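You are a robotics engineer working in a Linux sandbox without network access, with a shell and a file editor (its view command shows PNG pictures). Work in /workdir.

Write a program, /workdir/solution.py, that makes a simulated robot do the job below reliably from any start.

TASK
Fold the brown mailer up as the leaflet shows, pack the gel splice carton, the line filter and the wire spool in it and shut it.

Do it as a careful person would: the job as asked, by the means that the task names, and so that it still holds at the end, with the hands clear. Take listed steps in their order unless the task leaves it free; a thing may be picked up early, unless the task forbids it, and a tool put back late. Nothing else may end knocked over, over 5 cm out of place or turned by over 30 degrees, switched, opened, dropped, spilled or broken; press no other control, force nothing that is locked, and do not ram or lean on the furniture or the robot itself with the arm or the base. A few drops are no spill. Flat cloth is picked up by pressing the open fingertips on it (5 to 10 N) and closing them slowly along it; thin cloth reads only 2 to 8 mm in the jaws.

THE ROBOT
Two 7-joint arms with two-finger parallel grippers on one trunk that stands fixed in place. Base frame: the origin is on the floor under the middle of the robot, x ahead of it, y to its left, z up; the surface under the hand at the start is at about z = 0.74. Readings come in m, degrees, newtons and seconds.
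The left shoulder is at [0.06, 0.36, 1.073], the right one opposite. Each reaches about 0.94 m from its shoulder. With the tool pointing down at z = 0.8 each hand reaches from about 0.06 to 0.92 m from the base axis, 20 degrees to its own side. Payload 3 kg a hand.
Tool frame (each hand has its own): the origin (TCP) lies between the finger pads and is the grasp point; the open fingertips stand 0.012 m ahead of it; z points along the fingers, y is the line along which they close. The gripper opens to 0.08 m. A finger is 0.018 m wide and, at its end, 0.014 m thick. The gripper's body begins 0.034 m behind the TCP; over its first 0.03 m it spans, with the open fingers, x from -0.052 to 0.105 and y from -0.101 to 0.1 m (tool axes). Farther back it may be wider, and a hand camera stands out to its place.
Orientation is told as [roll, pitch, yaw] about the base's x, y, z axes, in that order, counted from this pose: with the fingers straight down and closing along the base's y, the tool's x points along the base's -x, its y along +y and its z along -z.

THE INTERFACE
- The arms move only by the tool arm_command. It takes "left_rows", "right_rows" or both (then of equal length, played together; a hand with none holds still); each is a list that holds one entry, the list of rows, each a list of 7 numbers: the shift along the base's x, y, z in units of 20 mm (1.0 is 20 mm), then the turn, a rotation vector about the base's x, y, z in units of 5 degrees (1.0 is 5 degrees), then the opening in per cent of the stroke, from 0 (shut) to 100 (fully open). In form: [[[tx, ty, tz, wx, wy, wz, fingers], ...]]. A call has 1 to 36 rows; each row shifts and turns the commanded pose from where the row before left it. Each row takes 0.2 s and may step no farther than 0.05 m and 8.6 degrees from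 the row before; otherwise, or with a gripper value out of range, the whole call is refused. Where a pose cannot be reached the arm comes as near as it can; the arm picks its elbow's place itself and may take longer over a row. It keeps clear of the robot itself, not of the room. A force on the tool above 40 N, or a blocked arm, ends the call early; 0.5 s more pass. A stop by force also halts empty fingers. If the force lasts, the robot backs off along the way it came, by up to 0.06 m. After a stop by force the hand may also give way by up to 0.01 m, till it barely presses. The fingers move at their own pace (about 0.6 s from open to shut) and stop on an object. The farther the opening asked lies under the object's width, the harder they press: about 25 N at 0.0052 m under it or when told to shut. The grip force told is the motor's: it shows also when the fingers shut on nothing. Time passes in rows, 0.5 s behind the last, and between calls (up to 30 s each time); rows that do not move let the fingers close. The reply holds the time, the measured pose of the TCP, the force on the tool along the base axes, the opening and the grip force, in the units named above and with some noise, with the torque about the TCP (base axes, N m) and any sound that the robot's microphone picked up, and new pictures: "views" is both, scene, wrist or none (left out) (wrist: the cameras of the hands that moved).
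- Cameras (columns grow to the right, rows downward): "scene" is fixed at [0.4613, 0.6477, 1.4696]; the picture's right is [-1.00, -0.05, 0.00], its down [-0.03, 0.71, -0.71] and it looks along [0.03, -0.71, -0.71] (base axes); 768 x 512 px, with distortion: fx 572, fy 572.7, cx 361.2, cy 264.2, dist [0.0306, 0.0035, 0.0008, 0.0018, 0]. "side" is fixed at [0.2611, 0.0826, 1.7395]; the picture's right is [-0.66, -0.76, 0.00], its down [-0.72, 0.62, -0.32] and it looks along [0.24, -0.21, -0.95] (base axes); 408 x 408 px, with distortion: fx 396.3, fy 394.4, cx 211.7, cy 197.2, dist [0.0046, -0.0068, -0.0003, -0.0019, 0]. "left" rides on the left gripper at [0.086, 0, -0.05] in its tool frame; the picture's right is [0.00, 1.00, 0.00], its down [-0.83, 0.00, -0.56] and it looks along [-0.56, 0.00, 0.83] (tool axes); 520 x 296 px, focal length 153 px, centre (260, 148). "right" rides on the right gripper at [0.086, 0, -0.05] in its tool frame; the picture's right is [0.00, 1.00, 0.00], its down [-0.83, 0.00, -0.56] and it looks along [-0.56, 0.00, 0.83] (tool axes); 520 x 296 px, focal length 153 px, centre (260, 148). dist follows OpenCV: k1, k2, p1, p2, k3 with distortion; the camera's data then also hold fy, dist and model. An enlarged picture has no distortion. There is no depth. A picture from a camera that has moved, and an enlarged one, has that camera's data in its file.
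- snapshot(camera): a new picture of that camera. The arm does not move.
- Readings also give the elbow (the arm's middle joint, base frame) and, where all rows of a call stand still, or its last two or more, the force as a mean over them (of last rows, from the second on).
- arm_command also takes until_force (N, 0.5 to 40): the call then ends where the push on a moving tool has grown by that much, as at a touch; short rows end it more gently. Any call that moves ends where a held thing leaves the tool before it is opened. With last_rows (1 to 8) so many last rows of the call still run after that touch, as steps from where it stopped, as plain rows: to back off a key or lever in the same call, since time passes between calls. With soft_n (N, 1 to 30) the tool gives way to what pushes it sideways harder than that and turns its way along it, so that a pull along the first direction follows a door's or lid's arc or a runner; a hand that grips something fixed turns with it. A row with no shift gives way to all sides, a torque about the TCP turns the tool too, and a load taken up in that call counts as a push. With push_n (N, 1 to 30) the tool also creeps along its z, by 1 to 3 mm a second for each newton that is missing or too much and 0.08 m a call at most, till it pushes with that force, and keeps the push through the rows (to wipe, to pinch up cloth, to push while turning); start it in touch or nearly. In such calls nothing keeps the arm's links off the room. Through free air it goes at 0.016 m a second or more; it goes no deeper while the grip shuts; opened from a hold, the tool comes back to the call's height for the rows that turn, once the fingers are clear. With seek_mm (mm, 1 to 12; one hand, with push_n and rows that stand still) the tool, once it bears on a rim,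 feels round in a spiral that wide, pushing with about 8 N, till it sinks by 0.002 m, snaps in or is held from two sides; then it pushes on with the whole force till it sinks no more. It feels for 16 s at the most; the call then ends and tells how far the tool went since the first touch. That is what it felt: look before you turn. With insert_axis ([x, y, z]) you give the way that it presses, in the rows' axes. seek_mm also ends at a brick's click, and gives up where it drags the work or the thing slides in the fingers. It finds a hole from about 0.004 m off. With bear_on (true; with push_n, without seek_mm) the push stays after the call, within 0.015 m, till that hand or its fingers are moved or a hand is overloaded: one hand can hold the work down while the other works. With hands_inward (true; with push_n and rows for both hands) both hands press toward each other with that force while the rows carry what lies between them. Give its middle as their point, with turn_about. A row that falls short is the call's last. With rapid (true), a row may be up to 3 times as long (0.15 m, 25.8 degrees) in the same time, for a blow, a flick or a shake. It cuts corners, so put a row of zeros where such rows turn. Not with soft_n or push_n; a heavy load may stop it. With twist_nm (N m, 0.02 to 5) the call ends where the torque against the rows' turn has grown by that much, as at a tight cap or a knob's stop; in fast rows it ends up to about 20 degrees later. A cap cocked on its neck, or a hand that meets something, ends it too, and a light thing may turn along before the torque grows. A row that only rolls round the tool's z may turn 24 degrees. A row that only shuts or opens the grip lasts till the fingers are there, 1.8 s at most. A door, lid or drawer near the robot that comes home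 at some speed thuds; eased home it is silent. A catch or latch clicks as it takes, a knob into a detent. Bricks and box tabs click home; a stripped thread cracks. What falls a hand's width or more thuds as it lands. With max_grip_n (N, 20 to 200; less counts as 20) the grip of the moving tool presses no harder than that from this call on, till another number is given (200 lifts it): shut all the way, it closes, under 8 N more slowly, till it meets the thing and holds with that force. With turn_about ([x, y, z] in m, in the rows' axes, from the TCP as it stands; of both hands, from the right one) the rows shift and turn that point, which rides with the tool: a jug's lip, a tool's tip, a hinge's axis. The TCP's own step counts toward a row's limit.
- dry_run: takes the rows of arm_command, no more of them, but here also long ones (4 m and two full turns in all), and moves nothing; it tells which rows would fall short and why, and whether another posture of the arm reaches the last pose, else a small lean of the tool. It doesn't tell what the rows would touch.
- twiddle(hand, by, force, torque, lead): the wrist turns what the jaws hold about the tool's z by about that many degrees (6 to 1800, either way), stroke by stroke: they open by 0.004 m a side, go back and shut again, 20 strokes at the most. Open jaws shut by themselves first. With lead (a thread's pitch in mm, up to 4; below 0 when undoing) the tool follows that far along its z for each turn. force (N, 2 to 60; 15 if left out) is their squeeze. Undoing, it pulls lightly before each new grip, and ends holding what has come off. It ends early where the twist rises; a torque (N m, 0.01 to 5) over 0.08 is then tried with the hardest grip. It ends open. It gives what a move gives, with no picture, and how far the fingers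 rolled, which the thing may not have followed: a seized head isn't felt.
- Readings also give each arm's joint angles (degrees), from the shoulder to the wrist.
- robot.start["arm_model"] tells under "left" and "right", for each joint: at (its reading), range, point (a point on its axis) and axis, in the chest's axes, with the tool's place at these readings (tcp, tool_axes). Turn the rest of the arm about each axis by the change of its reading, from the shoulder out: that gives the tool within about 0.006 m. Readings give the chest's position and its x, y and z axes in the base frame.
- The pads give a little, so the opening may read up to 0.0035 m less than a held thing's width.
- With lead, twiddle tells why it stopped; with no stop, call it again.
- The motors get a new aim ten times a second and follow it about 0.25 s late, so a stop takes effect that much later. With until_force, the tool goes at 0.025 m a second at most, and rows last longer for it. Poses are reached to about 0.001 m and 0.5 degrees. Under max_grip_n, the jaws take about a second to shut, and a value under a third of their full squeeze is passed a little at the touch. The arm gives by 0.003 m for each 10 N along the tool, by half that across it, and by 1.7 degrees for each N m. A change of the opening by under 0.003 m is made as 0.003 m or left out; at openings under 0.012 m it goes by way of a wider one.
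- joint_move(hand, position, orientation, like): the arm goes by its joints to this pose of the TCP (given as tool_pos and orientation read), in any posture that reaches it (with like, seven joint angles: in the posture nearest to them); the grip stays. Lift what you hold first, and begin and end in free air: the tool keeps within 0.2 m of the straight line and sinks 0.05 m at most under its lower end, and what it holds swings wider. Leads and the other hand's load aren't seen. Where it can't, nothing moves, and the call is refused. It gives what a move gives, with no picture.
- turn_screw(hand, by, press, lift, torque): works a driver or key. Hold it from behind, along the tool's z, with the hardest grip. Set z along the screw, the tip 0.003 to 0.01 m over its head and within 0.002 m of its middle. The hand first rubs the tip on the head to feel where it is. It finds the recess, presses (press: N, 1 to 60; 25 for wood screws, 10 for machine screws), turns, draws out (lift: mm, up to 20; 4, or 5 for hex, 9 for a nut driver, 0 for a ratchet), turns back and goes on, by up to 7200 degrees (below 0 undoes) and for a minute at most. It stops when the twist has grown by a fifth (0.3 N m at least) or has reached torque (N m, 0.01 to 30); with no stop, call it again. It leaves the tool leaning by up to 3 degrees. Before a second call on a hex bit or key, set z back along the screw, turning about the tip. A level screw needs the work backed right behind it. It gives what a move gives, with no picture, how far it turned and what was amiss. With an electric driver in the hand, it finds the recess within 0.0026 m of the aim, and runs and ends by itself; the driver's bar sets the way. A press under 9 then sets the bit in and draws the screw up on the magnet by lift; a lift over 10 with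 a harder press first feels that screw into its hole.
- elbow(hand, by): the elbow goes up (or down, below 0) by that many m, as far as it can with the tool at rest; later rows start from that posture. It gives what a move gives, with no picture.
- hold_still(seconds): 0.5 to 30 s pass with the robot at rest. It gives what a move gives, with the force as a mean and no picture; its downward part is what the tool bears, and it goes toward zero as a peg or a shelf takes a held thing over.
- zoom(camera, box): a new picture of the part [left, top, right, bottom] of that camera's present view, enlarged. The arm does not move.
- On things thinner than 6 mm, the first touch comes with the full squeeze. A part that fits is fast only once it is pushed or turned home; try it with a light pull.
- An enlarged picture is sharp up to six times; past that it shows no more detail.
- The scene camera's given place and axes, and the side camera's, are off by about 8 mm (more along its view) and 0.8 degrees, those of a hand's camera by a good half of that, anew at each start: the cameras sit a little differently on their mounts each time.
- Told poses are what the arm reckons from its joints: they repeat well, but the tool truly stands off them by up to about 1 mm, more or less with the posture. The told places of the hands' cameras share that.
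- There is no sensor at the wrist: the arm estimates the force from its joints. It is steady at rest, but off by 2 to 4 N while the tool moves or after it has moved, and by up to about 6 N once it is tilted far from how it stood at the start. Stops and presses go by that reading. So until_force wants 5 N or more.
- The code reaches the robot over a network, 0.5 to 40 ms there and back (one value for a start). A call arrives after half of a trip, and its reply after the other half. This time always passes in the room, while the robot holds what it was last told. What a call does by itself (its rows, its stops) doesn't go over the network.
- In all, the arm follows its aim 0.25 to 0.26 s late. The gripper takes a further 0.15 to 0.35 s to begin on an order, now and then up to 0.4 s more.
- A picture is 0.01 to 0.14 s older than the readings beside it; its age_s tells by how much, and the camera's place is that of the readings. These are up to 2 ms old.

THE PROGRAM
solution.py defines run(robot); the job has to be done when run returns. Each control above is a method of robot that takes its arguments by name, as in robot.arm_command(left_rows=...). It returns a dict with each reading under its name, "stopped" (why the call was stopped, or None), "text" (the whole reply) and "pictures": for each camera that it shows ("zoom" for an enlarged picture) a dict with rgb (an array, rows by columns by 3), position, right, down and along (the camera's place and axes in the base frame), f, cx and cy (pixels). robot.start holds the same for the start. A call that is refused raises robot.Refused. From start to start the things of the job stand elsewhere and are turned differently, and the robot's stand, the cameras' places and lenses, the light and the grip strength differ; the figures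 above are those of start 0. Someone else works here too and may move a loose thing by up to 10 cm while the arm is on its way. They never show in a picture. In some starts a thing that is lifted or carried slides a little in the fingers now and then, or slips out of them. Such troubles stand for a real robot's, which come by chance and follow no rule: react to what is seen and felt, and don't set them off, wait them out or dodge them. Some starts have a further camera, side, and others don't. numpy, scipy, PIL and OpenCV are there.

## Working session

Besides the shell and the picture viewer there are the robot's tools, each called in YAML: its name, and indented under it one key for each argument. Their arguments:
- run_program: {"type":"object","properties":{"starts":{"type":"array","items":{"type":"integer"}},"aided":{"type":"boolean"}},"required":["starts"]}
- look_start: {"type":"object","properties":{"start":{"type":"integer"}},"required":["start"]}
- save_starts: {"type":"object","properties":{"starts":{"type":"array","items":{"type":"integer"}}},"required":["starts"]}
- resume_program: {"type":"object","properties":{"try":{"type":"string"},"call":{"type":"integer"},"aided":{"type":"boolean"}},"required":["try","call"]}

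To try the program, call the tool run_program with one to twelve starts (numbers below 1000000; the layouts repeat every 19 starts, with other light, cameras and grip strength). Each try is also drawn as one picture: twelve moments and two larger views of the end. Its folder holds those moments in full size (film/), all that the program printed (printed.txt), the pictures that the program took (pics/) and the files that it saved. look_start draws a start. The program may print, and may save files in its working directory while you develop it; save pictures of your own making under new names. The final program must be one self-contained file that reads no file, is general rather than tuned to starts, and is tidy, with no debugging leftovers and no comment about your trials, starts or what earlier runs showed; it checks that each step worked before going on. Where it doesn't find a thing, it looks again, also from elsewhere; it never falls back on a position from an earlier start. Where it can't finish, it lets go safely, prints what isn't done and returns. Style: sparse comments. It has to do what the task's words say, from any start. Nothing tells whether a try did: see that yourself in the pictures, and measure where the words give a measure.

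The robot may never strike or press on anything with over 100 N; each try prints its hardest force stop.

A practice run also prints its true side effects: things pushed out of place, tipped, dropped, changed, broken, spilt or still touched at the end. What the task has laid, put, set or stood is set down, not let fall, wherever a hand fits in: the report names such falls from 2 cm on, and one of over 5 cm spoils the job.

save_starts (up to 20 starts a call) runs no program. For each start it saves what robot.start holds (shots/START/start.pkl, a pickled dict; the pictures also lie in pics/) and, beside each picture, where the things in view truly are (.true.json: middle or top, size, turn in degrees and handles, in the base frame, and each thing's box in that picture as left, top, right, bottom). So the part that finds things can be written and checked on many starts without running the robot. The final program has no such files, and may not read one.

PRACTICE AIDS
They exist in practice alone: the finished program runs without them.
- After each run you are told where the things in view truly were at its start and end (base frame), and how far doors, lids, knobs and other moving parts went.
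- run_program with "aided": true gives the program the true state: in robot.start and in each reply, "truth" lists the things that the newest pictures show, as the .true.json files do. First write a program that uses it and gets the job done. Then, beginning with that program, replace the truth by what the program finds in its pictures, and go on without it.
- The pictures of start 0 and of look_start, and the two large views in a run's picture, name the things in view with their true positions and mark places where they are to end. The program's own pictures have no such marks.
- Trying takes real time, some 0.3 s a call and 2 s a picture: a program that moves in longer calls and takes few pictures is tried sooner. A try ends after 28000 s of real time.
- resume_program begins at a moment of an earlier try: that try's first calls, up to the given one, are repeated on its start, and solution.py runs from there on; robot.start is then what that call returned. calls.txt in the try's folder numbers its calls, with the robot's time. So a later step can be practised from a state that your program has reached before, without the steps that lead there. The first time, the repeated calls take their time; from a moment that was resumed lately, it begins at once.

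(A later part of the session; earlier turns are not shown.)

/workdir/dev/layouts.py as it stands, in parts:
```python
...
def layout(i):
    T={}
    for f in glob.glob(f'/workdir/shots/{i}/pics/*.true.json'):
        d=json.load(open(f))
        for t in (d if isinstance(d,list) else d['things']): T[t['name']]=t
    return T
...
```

```bash
cd /workdir; python3 - <<'E'
import cv2,numpy as np,pickle,json,sys
sys.path.insert(0,'dev'); from layouts import layout
I=[]
for i in (0,2,3,5,6,7,9,11,12,14,16,18):
    im=cv2.imread(f'shots/{i}/pics/000_side.png'); cv2.putText(im,str(i),(5,20),0,0.7,(0,0,255),2); I.append(cv2.resize(im,(380,380)))
cv2.imwrite('out/s.png',np.vstack([np.hstack(I[i:i+4]) for i in range(0,12,4)]))
for i in range(19):
    T=layout(i); s=pickle.load(open(f'shots/{i}/start.pkl','rb'))
    print(i,T['brown mailer']['size'],T['brown mailer']['foot_top_z'],[T[n]['size'] for n in('gel splice carton','line filter','wire spool')] if i<3 else '',s['chest position'],s['chest axes'][0],round(s['pictures']['left']['f'],1),round(s['pictures']['right']['f'],1))
print({k:v for k,v in s['pictures']['left'].items() if k!='rgb'}); print({k:v for k,v in s['pictures']['scene'].items() if k!='rgb'})
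E
```

```text
0 [0.176, 0.103, 0.003] [0.74, 0.743] [[0.066, 0.044, 0.017], [0.056, 0.036, 0.018], [0.05, 0.05, 0.017]] [0.0, -0.0001, 1.0731] [1.0, 0.0004, 0.0] 153.2 153.2
1 [0.176, 0.103, 0.003] [0.74, 0.743] [[0.066, 0.044, 0.017], [0.056, 0.036, 0.018], [0.05, 0.05, 0.017]] [-0.0001, 0.0, 1.073] [1.0, 0.0, 0.0] 153.2 153.2
2 [0.176, 0.103, 0.003] [0.74, 0.743] [[0.066, 0.044, 0.017], [0.056, 0.036, 0.018], [0.05, 0.05, 0.017]] [0.0, -0.0001, 1.0728] [1.0, 0.0004, 0.0] 153.2 153.2
3 [0.176, 0.103, 0.003] [0.74, 0.743]  [0.0001, -0.0, 1.0731] [1.0, 0.0004, 0.0] 153.2 153.2
4 [0.176, 0.103, 0.003] [0.74, 0.743]  [-0.0, 0.0, 1.0731] [1.0, 0.0004, 0.0] 153.2 153.2
5 [0.176, 0.103, 0.003] [0.74, 0.743]  [0.0001, 0.0001, 1.073] [1.0, 0.0004, 0.0] 153.2 153.2
6 [0.176, 0.103, 0.003] [0.74, 0.743]  [0.0001, 0.0001, 1.0729] [1.0, 0.0004, 0.0] 153.2 153.2
7 [0.176, 0.103, 0.003] [0.74, 0.743]  [-0.0001, 0.0001, 1.073] [1.0, 0.0, 0.0] 153.2 153.2
8 [0.176, 0.103, 0.003] [0.74, 0.743]  [-0.0001, -0.0, 1.073] [1.0, 0.0004, 0.0] 153.2 153.2
9 [0.176, 0.103, 0.003] [0.74, 0.743]  [-0.0002, -0.0, 1.073] [1.0, 0.0004, 0.0] 153.2 153.2
10 [0.176, 0.103, 0.003] [0.74, 0.743]  [-0.0, -0.0001, 1.073] [1.0, 0.0004, 0.0] 153.2 153.2
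11 [0.176, 0.103, 0.003] [0.74, 0.743]  [-0.0, -0.0, 1.0729] [1.0, 0.0, 0.0] 153.2 153.2
12 [0.176, 0.103, 0.003] [0.74, 0.743]  [0.0001, -0.0001, 1.0731] [1.0, 0.0004, 0.0] 153.2 153.2
13 [0.176, 0.103, 0.003] [0.74, 0.743]  [0.0001, -0.0001, 1.0729] [1.0, 0.0004, 0.0] 153.2 153.2
14 [0.176, 0.103, 0.003] [0.74, 0.743]  [-0.0, -0.0001, 1.073] [1.0, 0.0, 0.0] 153.2 153.2
15 [0.176, 0.103, 0.003] [0.74, 0.743]  [0.0001, 0.0001, 1.0727] [1.0, 0.0, 0.0] 153.2 153.2
16 [0.176, 0.103, 0.003] [0.74, 0.743]  [-0.0002, -0.0001, 1.073] [1.0, 0.0004, 0.0] 153.2 153.2
17 [0.176, 0.103, 0.003] [0.74, 0.743]  [-0.0001, -0.0, 1.0731] [1.0, 0.0004, 0.0] 153.2 153.2
18 [0.176, 0.103, 0.003] [0.74, 0.743]  [-0.0001, 0.0, 1.073] [1.0, 0.0004, 0.0] 153.2 153.2
{'position': array([0.4905, 0.3765, 1.0268]), 'right': array([-9.e-04,  1.e+00, -6.e-04]), 'down': array([0.8274, 0.001 , 0.5616]), 'along': array([ 0.5616, -0.    , -0.8274]), 'f': 153.2, 'cx': 260.0, 'cy': 148.0, 'age_s': 0.055}
{'position': array([0.3498, 0.9889, 1.7085]), 'right': array([-0.9898, -0.1424,  0.    ]), 'down': array([-0.0959,  0.6665, -0.7393]), 'along': array([ 0.1053, -0.7318, -0.6734]), 'f': 711.9, 'cx': 361.2, 'cy': 264.2, 'fy': 712.8, 'dist': array([0.0306, 0.0035, 0.0008, 0.0018, 0.    ]), 'model': 'radial', 'age_s': 0.105}
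```

View /workdir/out/s.png

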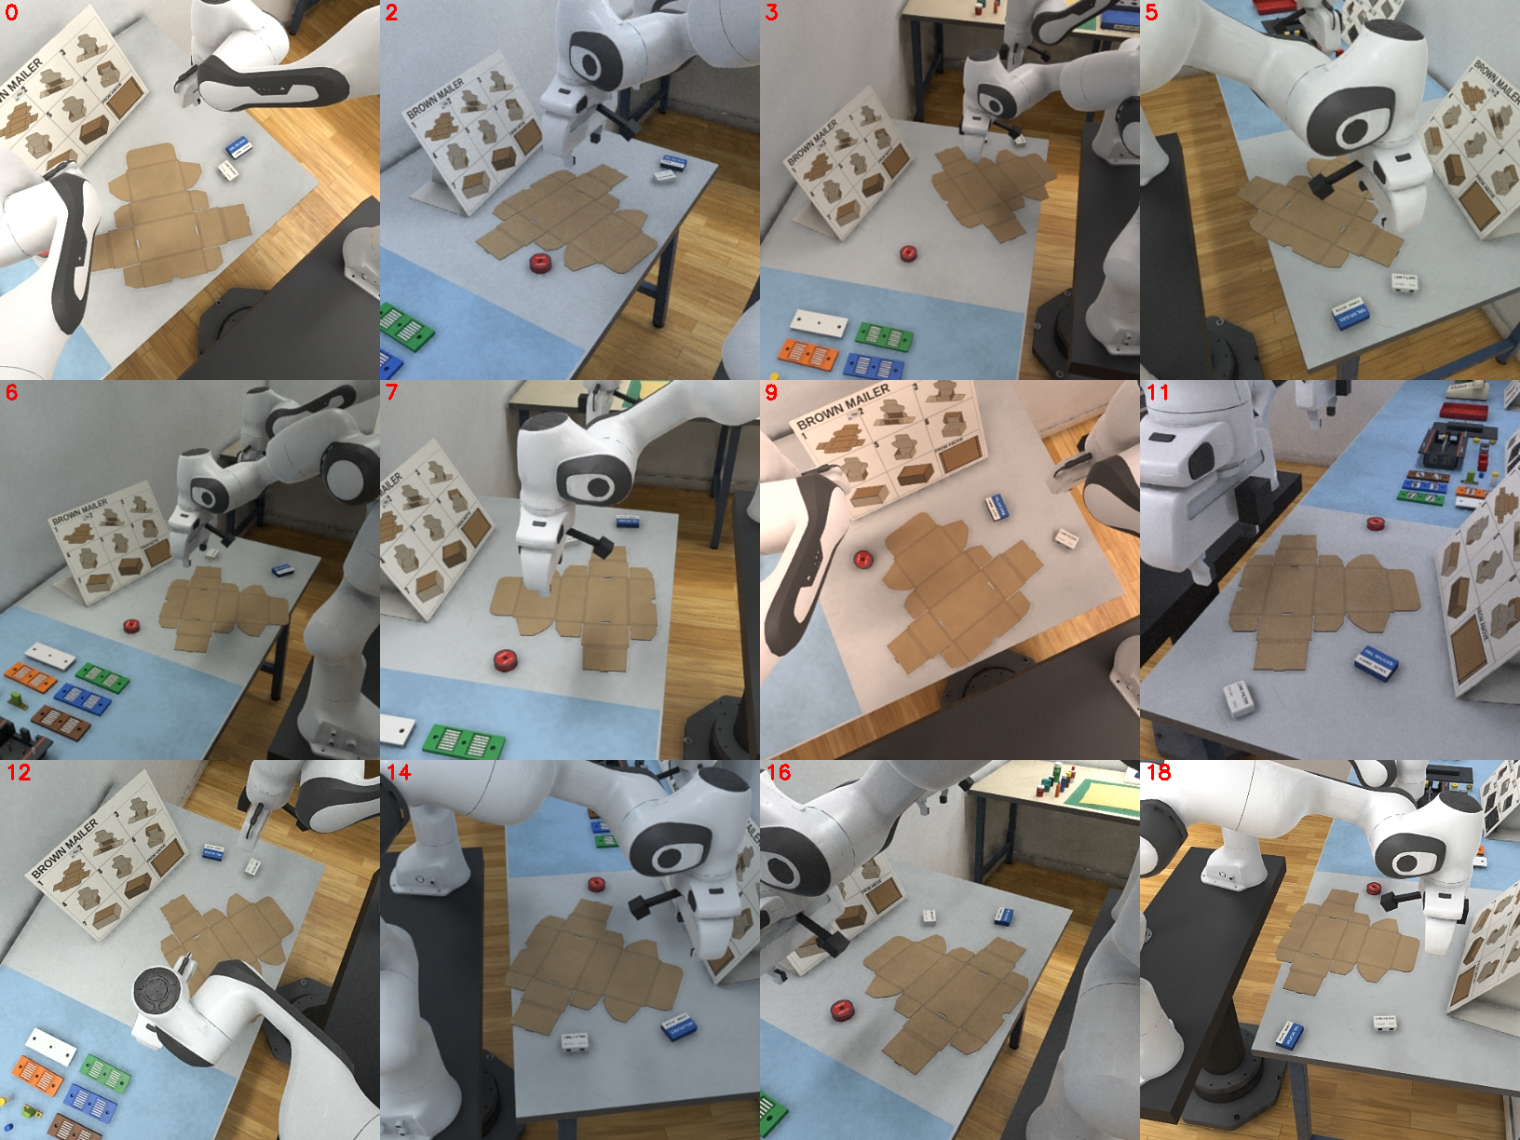

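```bash
cd /workdir; ls; ls src dev; wc -l src/* dev/*; cat src/a_core.py
```

```text
__pycache__
dev
out
pics
runs
shots
solution.py
src
start0
dev:
aid.py
e1.py
e10.py
e11.py
e12.py
e13.py
e14.py
e2.py
e3.py
e4.py
e5.py
e6.py
e7.py
e8.py
e9.py
geo.py
layouts.py
lib0.py
main.py
marks
mk
sheet.py
topview.py
v1.py

src:
a_core.py
c_fold.py
  208 src/a_core.py
  312 src/c_fold.py
   35 dev/aid.py
   22 dev/e1.py
   19 dev/e10.py
   25 dev/e11.py
   15 dev/e12.py
   19 dev/e13.py
   16 dev/e14.py
   17 dev/e2.py
   22 dev/e3.py
   21 dev/e4.py
   16 dev/e5.py
   19 dev/e6.py
   22 dev/e7.py
   24 dev/e8.py
   22 dev/e9.py
   15 dev/geo.py
   14 dev/layouts.py
  107 dev/lib0.py
   36 dev/main.py
    5 dev/marks
    2 dev/mk
   14 dev/sheet.py
   17 dev/topview.py
   22 dev/v1.py
 1066 total
"""Folds the brown mailer, packs the three parts and shuts it.

Lengths are mm and angles degrees. The mailer's frame has its origin on the table under the
middle of the base, y toward the lid, x to the right and z up.
"""
from collections import namedtuple

import cv2
import numpy as np
from scipy.optimize import least_squares
from scipy.spatial.transform import Rotation

X, Y, Z = np.eye(3)
DOWN = np.diag([-1.0, 1.0, -1.0])
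HANDS = ('left', 'right')
SIDE = {'left': -1, 'right': 1}
OTHER = {'left': 'right', 'right': 'left'}
TABLE = 740.0

Pose = namedtuple('Pose', 'p R gap', defaults=(None, None, None))
STILL = Pose()


class Trouble(Exception):
    """A step did not work."""


def sin(a):
    return np.sin(np.radians(a))


def cos(a):
    return np.cos(np.radians(a))


def unit(v):
    return np.asarray(v, float) / np.linalg.norm(v)


def turn(rotvec):
    return Rotation.from_rotvec(np.radians(rotvec)).as_matrix()


def rotvec(R):
    return Rotation.from_matrix(R).as_rotvec(degrees=True)


def wrap(a, period=360):
    return (a + period / 2) % period - period / 2


def steps(a, b, step):
    """Values from a (left out) to b, at most step apart."""
    return np.linspace(a, b, max(1, int(np.ceil(abs(b - a) / step))) + 1)[1:]


def blend(a, b, angle):
    return a * cos(angle) + b * sin(angle)


class Frame:
    """A frame on the table; a mirrored one lets the left hand do what is written for the right."""

    def __init__(self, origin, axes):
        self.origin, self.axes = np.asarray(origin, float), axes

    @classmethod
    def on_table(cls, x, y, yaw):
        return cls((x, y, TABLE), turn(yaw * Z))

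    def side(self, hand):
        return Frame(self.origin, self.axes * [SIDE[hand], 1, 1])

    def turned(self, pivot, by):
        R = turn(by)
        return Frame(self.point(pivot - R @ pivot), self.axes @ R)

    def point(self, p):
        return self.origin + np.asarray(p, float) @ self.axes.T

    def local(self, p):
        return (np.asarray(p, float) - self.origin) @ self.axes

    def pose(self, tcp, up, camera, gap=None):
        """up points from the fingertips to the wrist, camera toward the hand camera's side."""
        z = -unit(self.axes @ up)
        x = self.axes @ camera
        x = unit(x - z * (x @ z))
        return Pose(self.point(tcp), np.c_[x, np.cross(z, x), z], gap)

    def tips(self, at, up, camera, gap=None):
        return self.pose(np.asarray(at, float) + 12 * unit(up), up, camera, gap)


def backed(pose, by, gap=None):
    """The pose drawn back along the fingers."""
    return Pose(pose.p - by * pose.R[:, 2], pose.R, pose.gap if gap is None else gap)


def shifted(pose, by, gap=None):
    return Pose(pose.p + by, pose.R, pose.gap if gap is None else gap)


class Arms:
    MID_YAW = {'left': -63, 'right': 55}

    def __init__(self, robot):
        self.robot, self.last = robot, robot.start
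        self.aim = {h: self.measured(h)._replace(gap=min(80, self.width(h))) for h in HANDS}
        self.clicks = 0
        self.unsure = set()

    def measured(self, hand):
        R = Rotation.from_euler('xyz', self.last[hand + '_orientation'], degrees=True).as_matrix()
        return Pose(1000 * np.array(self.last[hand + '_tool_pos']), R @ DOWN)

    def width(self, hand):
        return 1000 * self.last[hand + '_width']

    def force(self, hand):
        return np.array(self.last[hand + '_contact_force'])

    def note(self, reply):
        self.last = reply
        self.clicks += 'click' in reply['text']

    def resync(self, hand):
        """After a stop or a press the aim is where the tool stands, less the arm's give."""
        p, R, _ = self.measured(hand)
        f, z = self.force(hand), R[:, 2]
        self.aim[hand] = Pose(p - 0.15 * (f + z * (z @ f)), R, self.aim[hand].gap)
        self.unsure.add(hand)

    def plan(self, paths, step, swing):
        """Rows that take each hand through its poses, the hands keeping time with each other."""
        aim = dict(self.aim)
        rows = {h: [] for h in paths}
        for i in range(max(map(len, paths.values()))):
            legs = {}
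            for h, path in paths.items():
                goal = path[i] if i < len(path) else STILL
                goal = Pose(*(old if new is None else new for old, new in zip(aim[h], goal)))
                legs[h] = goal.p - aim[h].p, rotvec(goal.R @ aim[h].R.T), np.clip(goal.gap / 0.8, 0, 100)
                aim[h] = goal
            size = max(max(np.linalg.norm(d) / step, np.linalg.norm(r) / swing) for d, r, _ in legs.values())
            n = max(1, int(np.ceil(size - 1e-6)))
            for h, (d, r, gap) in legs.items():
                rows[h] += [[float(v) for v in (*d / n / 20, *r / n / 5, gap)]] * n
        return rows, aim

    def move(self, paths, step=40, swing=8, **options):
        """Plays the paths; tells whether they ran to their end."""
        rows, self.aim = self.plan(paths, step, swing)
        count = len(rows[next(iter(rows))])
        for i in range(0, count, 36):
            self.note(self.robot.arm_command(**{h + '_rows': [r[i:i + 36]] for h, r in rows.items()}, **options))
            short, stopped = 'out of reach' in self.last['text'], self.last['stopped']
            if short or stopped or 'push_n' in options:
                for h in rows:
                    self.resync(h)
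                if short:
                    raise Trouble('a pose is out of reach: ' + [l for l in self.last['text'].split('\n') if 'out of reach' in l][0][:200])
                if stopped and ('limit' in stopped or 'block' in stopped):
                    raise Trouble('a hand ran into something: ' + stopped[:80])
                return not stopped
        return True

    def go(self, hand, *path, **options):
        return self.move({hand: path}, **options)

    def grip(self, hand, gap):
        self.go(hand, Pose(gap=gap), STILL, STILL)

    def press(self, hand, force):
        """Lowers the hand onto what lies just under it and keeps bearing on that."""
        if self.go(hand, shifted(self.aim[hand], -14 * Z), step=1.5, until_force=6):
            raise Trouble('nothing was felt under the %s hand' % hand)
        self.go(hand, *[STILL] * 6, push_n=force, bear_on=True)

    def wait(self, seconds):
        self.note(self.robot.hold_still(seconds=seconds))

    def yaw_and_lean(self, hand, R):
        up = -R[:, 2]
        axis = np.cross(Z, up)
        lean = axis / max(np.linalg.norm(axis), 1e-9) * np.degrees(np.arccos(np.clip(up[2], -1, 1)))
        flat = turn(-lean) @ R @ DOWN
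        yaw = np.degrees(np.arctan2(flat[1, 0], flat[0, 0]))
        return self.MID_YAW[hand] + wrap(yaw - self.MID_YAW[hand]), lean

    def arc(self, hand, start, goal):
        """A straight way along which the wrist turns the way round that its joints allow."""
        (a, u), (b, v) = self.yaw_and_lean(hand, start.R), self.yaw_and_lean(hand, goal.R)
        shares = steps(0, 1, 1 / max(1, abs(b - a) / 23, np.linalg.norm(v - u) / 23))
        return [Pose(start.p + t * (goal.p - start.p), turn(u + t * (v - u)) @ turn((a + t * (b - a)) * Z) @ DOWN, goal.gap)
                for t in shares]

    def travel(self, goals):
        """Moves through free air; goals holds a list of poses for each hand."""
        unsure = self.unsure & set(goals)
        if unsure:
            self.wait(0.5)
            self.aim.update({h: self.measured(h)._replace(gap=self.aim[h].gap) for h in unsure})
            self.unsure -= unsure
        paths = {}
        for h, poses in goals.items():
            paths[h] = [q for a, b in zip([self.aim[h], *poses], poses) for q in self.arc(h, a, b)]
        self.move(paths, step=48, swing=8.4)
```

```bash
cd /workdir; cat src/c_fold.py
```

```text
def front_wall(angle):
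    """Directions up along the front wall and toward its inner face."""
    return blend(-Y, Z, angle), blend(Z, Y, angle)


def back_wall(angle):
    return blend(Y, Z, angle), blend(Z, -Y, angle)


FRONT_HINGE = np.array([0, -51.5, 1.5])
BACK_HINGE = np.array([0, 51.5, 1.5])
SIDE_HINGE = np.array([88.3, 0, 1.5])
LID_HINGE = np.array([0, 53.0, 68.4])
Item = namedtuple('Item', 'at yaw width height')


class Folder:
    def rest(self, hand, gap=None):
        x, y = self.box.origin[:2]
        return Frame.on_table(x, y, -90).side(hand).pose((300, -20, 230), Z, unit(X - Y), gap)

    def withdraw(self, hand, by=60):
        """Draws the hand back along its fingers and takes it to its own side."""
        out = backed(self.arms.aim[hand], by)
        self.arms.go(hand, out, step=25)
        rest = self.rest(hand)
        self.arms.travel({hand: [Pose((out.p + rest.p) / 2 * [1, 1, 0] + rest.p * Z, out.R), rest]})

    def raise_front_wall(self):
        arms, box = self.arms, self.box
        hold = box.tips((-45, 22, 11), blend(Z, Y, 26), Y, 24)

        def finger(y, z, lean):
            up, camera = blend(Z, -Y, lean), blend(-Y, -Z, lean)
            return box.tips(np.array([55, y, z]) + 9 * camera, up, camera, 0)

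        def behind(angle, r=57, lean=30):
            along, inward = front_wall(angle)
            return finger(*(FRONT_HINGE + r * along - 1.5 * inward)[1:], lean)

        arms.travel({'left': [shifted(hold, [0, 120, 150]), shifted(hold, 60 * Z)], 'right': [finger(-140, 100, 15)]})
        arms.move({'left': [hold], 'right': [finger(-132, 20, 15)]}, step=15)
        arms.press('left', 26)
        arms.go('right', finger(-130, -14, 15), finger(-118, -14, 15), step=8)
        arms.go('right', finger(-114.5, -7, 15), finger(-113, 0, 16), behind(10, 61, 20), behind(20, 59, 25), step=4)
        self.show('scooped', 'right')
        arms.go('right', *[behind(a) for a in steps(20, 130, 8)], *[behind(a) for a in steps(130, 148, 2)])
        arms.wait(10)
        self.show('over', 'right')
        arms.go('right', *[behind(a) for a in steps(148, 70, 8)])
        self.show('released', 'right')
        arms.go('left', backed(arms.aim['left'], 40), step=15)
        self.withdraw('right', 40)

    def on_front_wall(self, box, hand, angle, x=50, lean=30, gap=None):
        along, _ = front_wall(angle)
        return box.side(hand).pose(FRONT_HINGE + x * X + 58 * along, blend(along, X, lean), X, gap)

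    def take_front_wall(self, hand, **where):
        grasp = self.on_front_wall(self.box, hand, 82, gap=36, **where)
        self.arms.travel({hand: [shifted(backed(grasp, 50), 70 * Z), backed(grasp, 50)]})
        self.arms.go(hand, grasp, step=15)
        self.arms.grip(hand, 0)
        self.show('front held', hand)

    def tilted(self, hand, angle, pivot=88.3):
        """The mailer's frame with that hand's side lifted."""
        s = SIDE[hand]
        return self.box.turned(np.array([-s * pivot, 0, 0]), -s * angle * Y)

    def fold_back_ear(self, hand, pivot):
        arms, holder = self.arms, OTHER[hand]

        def hold(tilt):
            return self.on_front_wall(self.tilted(hand, tilt, pivot), holder, 88)

        def finger(x, z, lean, tilt=0):
            up, camera = blend(Z, X, lean), blend(X, -Z, lean)
            edge = self.box.side(hand).local(self.tilted(hand, tilt, pivot).side(hand).point((x, 86, z)))
            return self.box.side(hand).tips(edge + 9 * camera, up, camera, 0)

        def behind(angle, reach, lean, tilt=0):
            return finger(85 + reach * cos(angle) + 1.5 * sin(angle), 1.5 + reach * sin(angle) - 1.5 * cos(angle), lean, tilt)

        arms.travel({hand: [finger(150, 130, 20)]})
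        arms.go(holder, hold(0), *[hold(t) for t in steps(0, 11, 3)], step=6, swing=3)
        self.show('tilted', holder)
        arms.go(hand, finger(146, 20, 20, 11), finger(146, -16, 20, 11), finger(133, -16, 20, 11), step=12)
        arms.move({hand: [finger(128, -8, 20, 9), finger(125, 0, 20, 7), behind(12, 39, 20, 5), behind(24, 37, 20, 2), behind(36, 36, 20)],
                   holder: [hold(t) for t in (9, 7, 5, 2, 0)]}, step=5)
        self.show('ear lifted', hand)
        arms.go(hand, *[behind(a, 36, max(0, 20 - (a - 36) / 4)) for a in steps(36, 154, 8)])
        arms.wait(5)
        self.show('ear over', hand)
        arms.go(hand, *[behind(a, 36, 0) for a in steps(154, 70, 12)])
        arms.go(hand, backed(arms.aim[hand], 60))
        self.show('ear free', hand)

    def fold_front_ear(self, hand):
        arms, wall = self.arms, 83
        along, inward = front_wall(wall)

        def behind(angle, r=42):
            ear, face = blend(X, inward, angle), blend(-inward, X, angle)
            clear = 1.5 + 9 * abs(face @ X) + 14 * abs(face @ inward)
            return self.box.side(hand).tips(FRONT_HINGE + 85 * X + r * along + 32 * ear + clear * face, along, X, 0)

        arms.go(OTHER[hand], self.on_front_wall(self.box, OTHER[hand], wall), step=4)
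        arms.travel({hand: [behind(-20, 110)]})
        arms.go(hand, behind(-20), step=20)
        arms.go(hand, *[behind(a) for a in steps(-20, 162, 10)])
        arms.wait(5)
        self.show('ear over', hand)
        arms.go(hand, *[behind(a) for a in steps(162, 70, 14)], behind(70, 110))
        self.show('ear free', hand)

    def let_go(self, hand, gap=36):
        self.arms.grip(hand, gap)
        self.withdraw(hand, 50)

    def on_lid_corner(self, box, hand, wall, lid=0, gap=None):
        along = back_wall(wall + lid)[0]
        corner = BACK_HINGE + 66.9 * back_wall(wall)[0] + 89 * along + 72 * X
        return box.side(hand).pose(corner, blend(along, X, 55), X, gap)

    def raise_back_wall(self):
        arms = self.arms

        def front(tilt):
            return self.on_front_wall(self.tilted('left', tilt), 'right', 86, lean=0)

        def lid(tilt, wall, gap=None):
            return self.on_lid_corner(self.tilted('left', tilt), 'left', wall, -4 * wall / 89, gap)

        grasp = lid(35, 0, 80)
        arms.travel({'left': [shifted(backed(grasp, 50), 60 * Z)]})
        arms.go('right', *[front(t) for t in steps(0, 35, 4)], step=8, swing=4)
        arms.go('left', backed(grasp, 50), step=25)
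        self.show('tilted', 'left')
        arms.go('left', grasp, step=15)
        arms.grip('left', 0)
        self.show('lid held', 'left')
        way = [(35 * (1 - t), 46 * t) for t in steps(0, 1, 0.1)] + [(0, w) for w in steps(46, 89, 4)]
        arms.move({'right': [front(t) for t, w in way[:10]], 'left': [lid(t, w) for t, w in way[:10]]}, step=12, swing=5)
        self.show('half', 'left')
        arms.move({'right': [front(t) for t, w in way[10:]], 'left': [lid(t, w) for t, w in way[10:]]}, step=12, swing=5)
        self.show('up', 'left')
        self.bear_down('left')
        self.let_go('right')

    def bear_down(self, hand, force=15):
        arms = self.arms
        for _ in range(8):
            missing = force - arms.force(hand)[2]
            if missing < 2:
                break
            arms.go(hand, shifted(arms.aim[hand], -min(2, 0.2 * missing) * Z), STILL, STILL)
        self.show('pressed', hand)

    def take_lid_corner(self, hand, wall):
        grasp = self.on_lid_corner(self.box, hand, wall, -2, 50)
        self.arms.travel({hand: [shifted(backed(grasp, 50), 40 * Z), backed(grasp, 50)]})
        self.arms.go(hand, grasp, step=15)
        self.arms.grip(hand, 0)
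        self.show('lid held', hand)

    def roll_side(self, hand, lean):
        arms, box, holder = self.arms, self.box.side(hand), OTHER[hand]
        held = arms.aim[holder]

        def hold(tilt):
            lifted = self.tilted(hand, tilt)
            return Pose(lifted.point(self.box.local(held.p)), lifted.axes @ self.box.axes.T @ held.R)

        def tips(x, z, roll, gap=0):
            return box.tips((x, -5, z), blend(Z, X, roll), -Y, gap)

        def astride(outer, inner, roll, reach, gap):
            """One finger bears on the inner wall, reach from its hinge; the angles are from the table."""
            hinge = SIDE_HINGE + 66.9 * blend(X, Z, outer) + 6.9 * blend(X, Z, (outer + inner) / 2)
            across, face = blend(X, -Z, roll), blend(X, Z, inner - 90)
            pad = hinge + reach * blend(X, Z, inner) + 1.5 * face + 14 * across * (across @ face > 0)
            if gap is None:
                outside = blend(X, Z, outer - 90)
                top = SIDE_HINGE + 68.4 * blend(X, Z, outer) + 1.5 * outside
                gap = max((outside @ (top - pad)) / (outside @ across), (top - pad) @ across)
            return tips(*(pad + gap / 2 * across)[::2], roll, gap)

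        arms.travel({hand: [tips(262, 110, 20)]})
        arms.go(holder, hold(3), hold(6), step=5, swing=2)
        arms.go(hand, tips(258, 14, 20), step=20)
        self.show('down', hand)
        arms.go(hand, tips(238, 14, 20), step=8)
        arms.move({hand: [tips(232, 26, 22), tips(226, 38, 24)], holder: [hold(3), hold(0)]}, step=5)
        self.show('under', hand)
        arms.go(hand, tips(210, 60, 26), astride(25, 75, 30, 54, 0), step=12)
        for state in ((45, 100, 40, 54, 40), (53, 120, 45, 54, 70), (60, 140, 52, 54, None), (70, 160, 50, 52, None),
                      (80, 178, 44, 50, None), (86, 195, 35, 48, None), (88, 212, 26, 46, None), (90, 228, 14, 43, None),
                      (90, 236, -2, 41, None), (90, 242, -18, 40, None), (90, 256, -18, 35, None), (90, 270, -18, 31, None),
                      (90, 270, -9, 31, None)):
            while not arms.go(hand, astride(*state), STILL, STILL, step=10, swing=4):
                pass
            if state[1] in (228, 242, 256, 270):
                self.show(str(state[:2]), hand)
        while not arms.go(hand, tips(84.5, 38, 0, 9.5), *[STILL] * 5, step=10):
            pass
        self.show('squeezed', hand)
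        if lean:
            arms.go(holder, shifted(arms.aim[holder], -lean * self.box.axes[:, 1]), step=2)
        self.show('upright', holder)
        arms.go(hand, *[STILL] * 12, push_n=28, bear_on=True)
        self.show('pushed', hand)
        arms.grip(holder, 50)
        self.withdraw(holder, 50)
        arms.grip(hand, 32)
        arms.go(hand, tips(84.5, 100, 0, 32), step=20)
        self.show('free', hand)

    def pack_item(self, hand, item, x, floor):
        arms, box = self.arms, self.box
        aside = SIDE[hand] * 280
        level = max(-20, box.local([*item.at, TABLE])[1])
        arms.travel({hand: [box.tips((aside, level, 120), Z, -Y)]})
        self.pick(hand, item)
        arms.go(hand, shifted(arms.aim[hand], 20 * Z), shifted(arms.aim[hand], 40 * Z), step=20)
        way = [box.tips(p, Z, -Y) for p in ((aside, level, 46), (aside, -20, 46), (aside * 0.8, -20, 95), (x, -20, 95))]
        arms.travel({hand: way})
        arms.go(hand, box.tips((x, -8, 90), Z, -Y), box.tips((x, -8, 40), Z, -Y), step=20)
        arms.go(hand, box.tips((x, -8, max(26, floor + 7)), Z, -Y), step=5, until_force=8)
        self.show('lowered', hand)
        arms.grip(hand, item.width + 7)
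        arms.go(hand, box.tips((x, -8, 60), Z, -Y), box.tips((x, -20, 95), Z, -Y), step=20)
        arms.travel({hand: [box.tips((aside, -20, 120), Z, -Y)]})
        self.show('packed', hand)

    def pick(self, hand, item):
        arms = self.arms
        grasp = Frame.on_table(*item.at, wrap(item.yaw, 180)).tips((0, 0, 6), Z, -X, min(80, item.width + 26))
        arms.travel({hand: [shifted(grasp, 110 * Z)]})
        arms.go(hand, shifted(grasp, 20 * Z), step=25)
        arms.go(hand, grasp, step=8)
        arms.grip(hand, item.width - 6)
        self.show('picked', hand)

    def on_tuck(self, hand, lid=0, tuck=0, gap=None):
        along = blend(Z, -Y, lid + tuck)
        at = LID_HINGE + 99.6 * blend(Z, -Y, lid) + 42 * along + 60 * X
        return self.box.side(hand).pose(at, blend(along, X, 65), X, gap)

    def take_tuck(self, hand):
        grasp = self.on_tuck(hand, -1, 0, 50)
        self.arms.travel({hand: [shifted(backed(grasp, 50), 40 * Z), backed(grasp, 50)]})
        self.arms.go(hand, grasp, step=15)
        self.arms.grip(hand, 0)
        self.show('tuck held', hand)

    def fold_wing(self, hand):
        arms, lean = self.arms, 72

        def front_pad(x, ahead, gap=44):
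            return self.box.side(hand).tips(LID_HINGE + [x, gap / 2 - ahead, 55], blend(Z, X, lean), X, gap)

        arms.travel({hand: [shifted(front_pad(170, -30), 60 * Z), front_pad(170, -30)]})
        arms.go(hand, front_pad(122, -28), step=20)
        self.show('behind', hand)
        arms.go(hand, *[front_pad(80 + 44 * cos(a), 44 * sin(a) - 12) for a in steps(0, 90, 10)], step=10)
        self.show('90', hand)
        arms.go(hand, front_pad(64, 30, 38), front_pad(52, 26, 30), step=8)
        self.show('in', hand)
        arms.go(hand, front_pad(50, 18, 21), STILL, front_pad(50, 11.5, 14), STILL, STILL)
        arms.wait(5)
        self.show('over', hand)
        return [front_pad(52, 26, 34), STILL, front_pad(80, 32, 44), front_pad(130, 32, 44)]

    def fold_tuck(self, hand):
        self.arms.go(hand, *[self.on_tuck(hand, 0, t) for t in steps(0, 88, 6)])
        self.arms.wait(3)
        self.show('tuck over', hand)
        self.arms.go(hand, *[self.on_tuck(hand, 0, t) for t in steps(88, 55, 6)])

    def steady(self, hand):
        at = self.box.side(hand).tips((90.5, -12, 76), blend(Z, X, 42), X, 50)
        self.arms.travel({hand: [shifted(at, 50 * Z + 30 * SIDE[hand] * self.box.axes[:, 0])]})
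        self.arms.go(hand, at, step=15)
        self.arms.go(hand, shifted(at, -14 * Z), step=1.5, until_force=6)
        self.bear_down(hand, 18)

    def shut_lid(self, hand):
        arms, box, hinge = self.arms, self.box.side(hand), LID_HINGE - 1.5 * Y

        def astride(lid, tuck, gap=58):
            """The front fingertip bears on the tuck flap, the rear one on the lid."""
            along = blend(Z, -Y, lid)
            front = hinge + 99.6 * along + 38 * blend(Z, -Y, lid + tuck) + 1.5 * blend(Y, Z, lid + tuck)
            root = hinge + 1.5 * blend(Y, Z, lid) - front
            rear = front + root - along * (root @ along + np.sqrt(gap ** 2 - root @ root + (root @ along) ** 2))
            return box.tips((front + rear) / 2, np.cross(X, rear - front), X, gap)

        def on_lid(lid, lean, gap=78):
            touch = hinge + 46 * blend(Z, -Y, lid) + 1.5 * blend(Y, Z, lid)
            return box.tips(touch - gap / 2 * blend(Y, -Z, lean), blend(Z, Y, lean), X, gap)

        first = astride(0, 46)
        arms.travel({hand: [shifted(backed(first, 40), 40 * Z), backed(first, 40)]})
        for state in ((0, 46), (10, 55), (20, 65), (30, 75), (38, 85), (43, 98), (46, 110), (53, 111), (60, 111), (64, 109)):
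            arms.go(hand, astride(*state), step=8, swing=5)
            self.show(str(state), hand)
        for state in ((67, 6, 70), (73, 10), (80, 12), (87, 12)):
            arms.go(hand, on_lid(*state), step=6, swing=4)
            self.show(str(state), hand)
```

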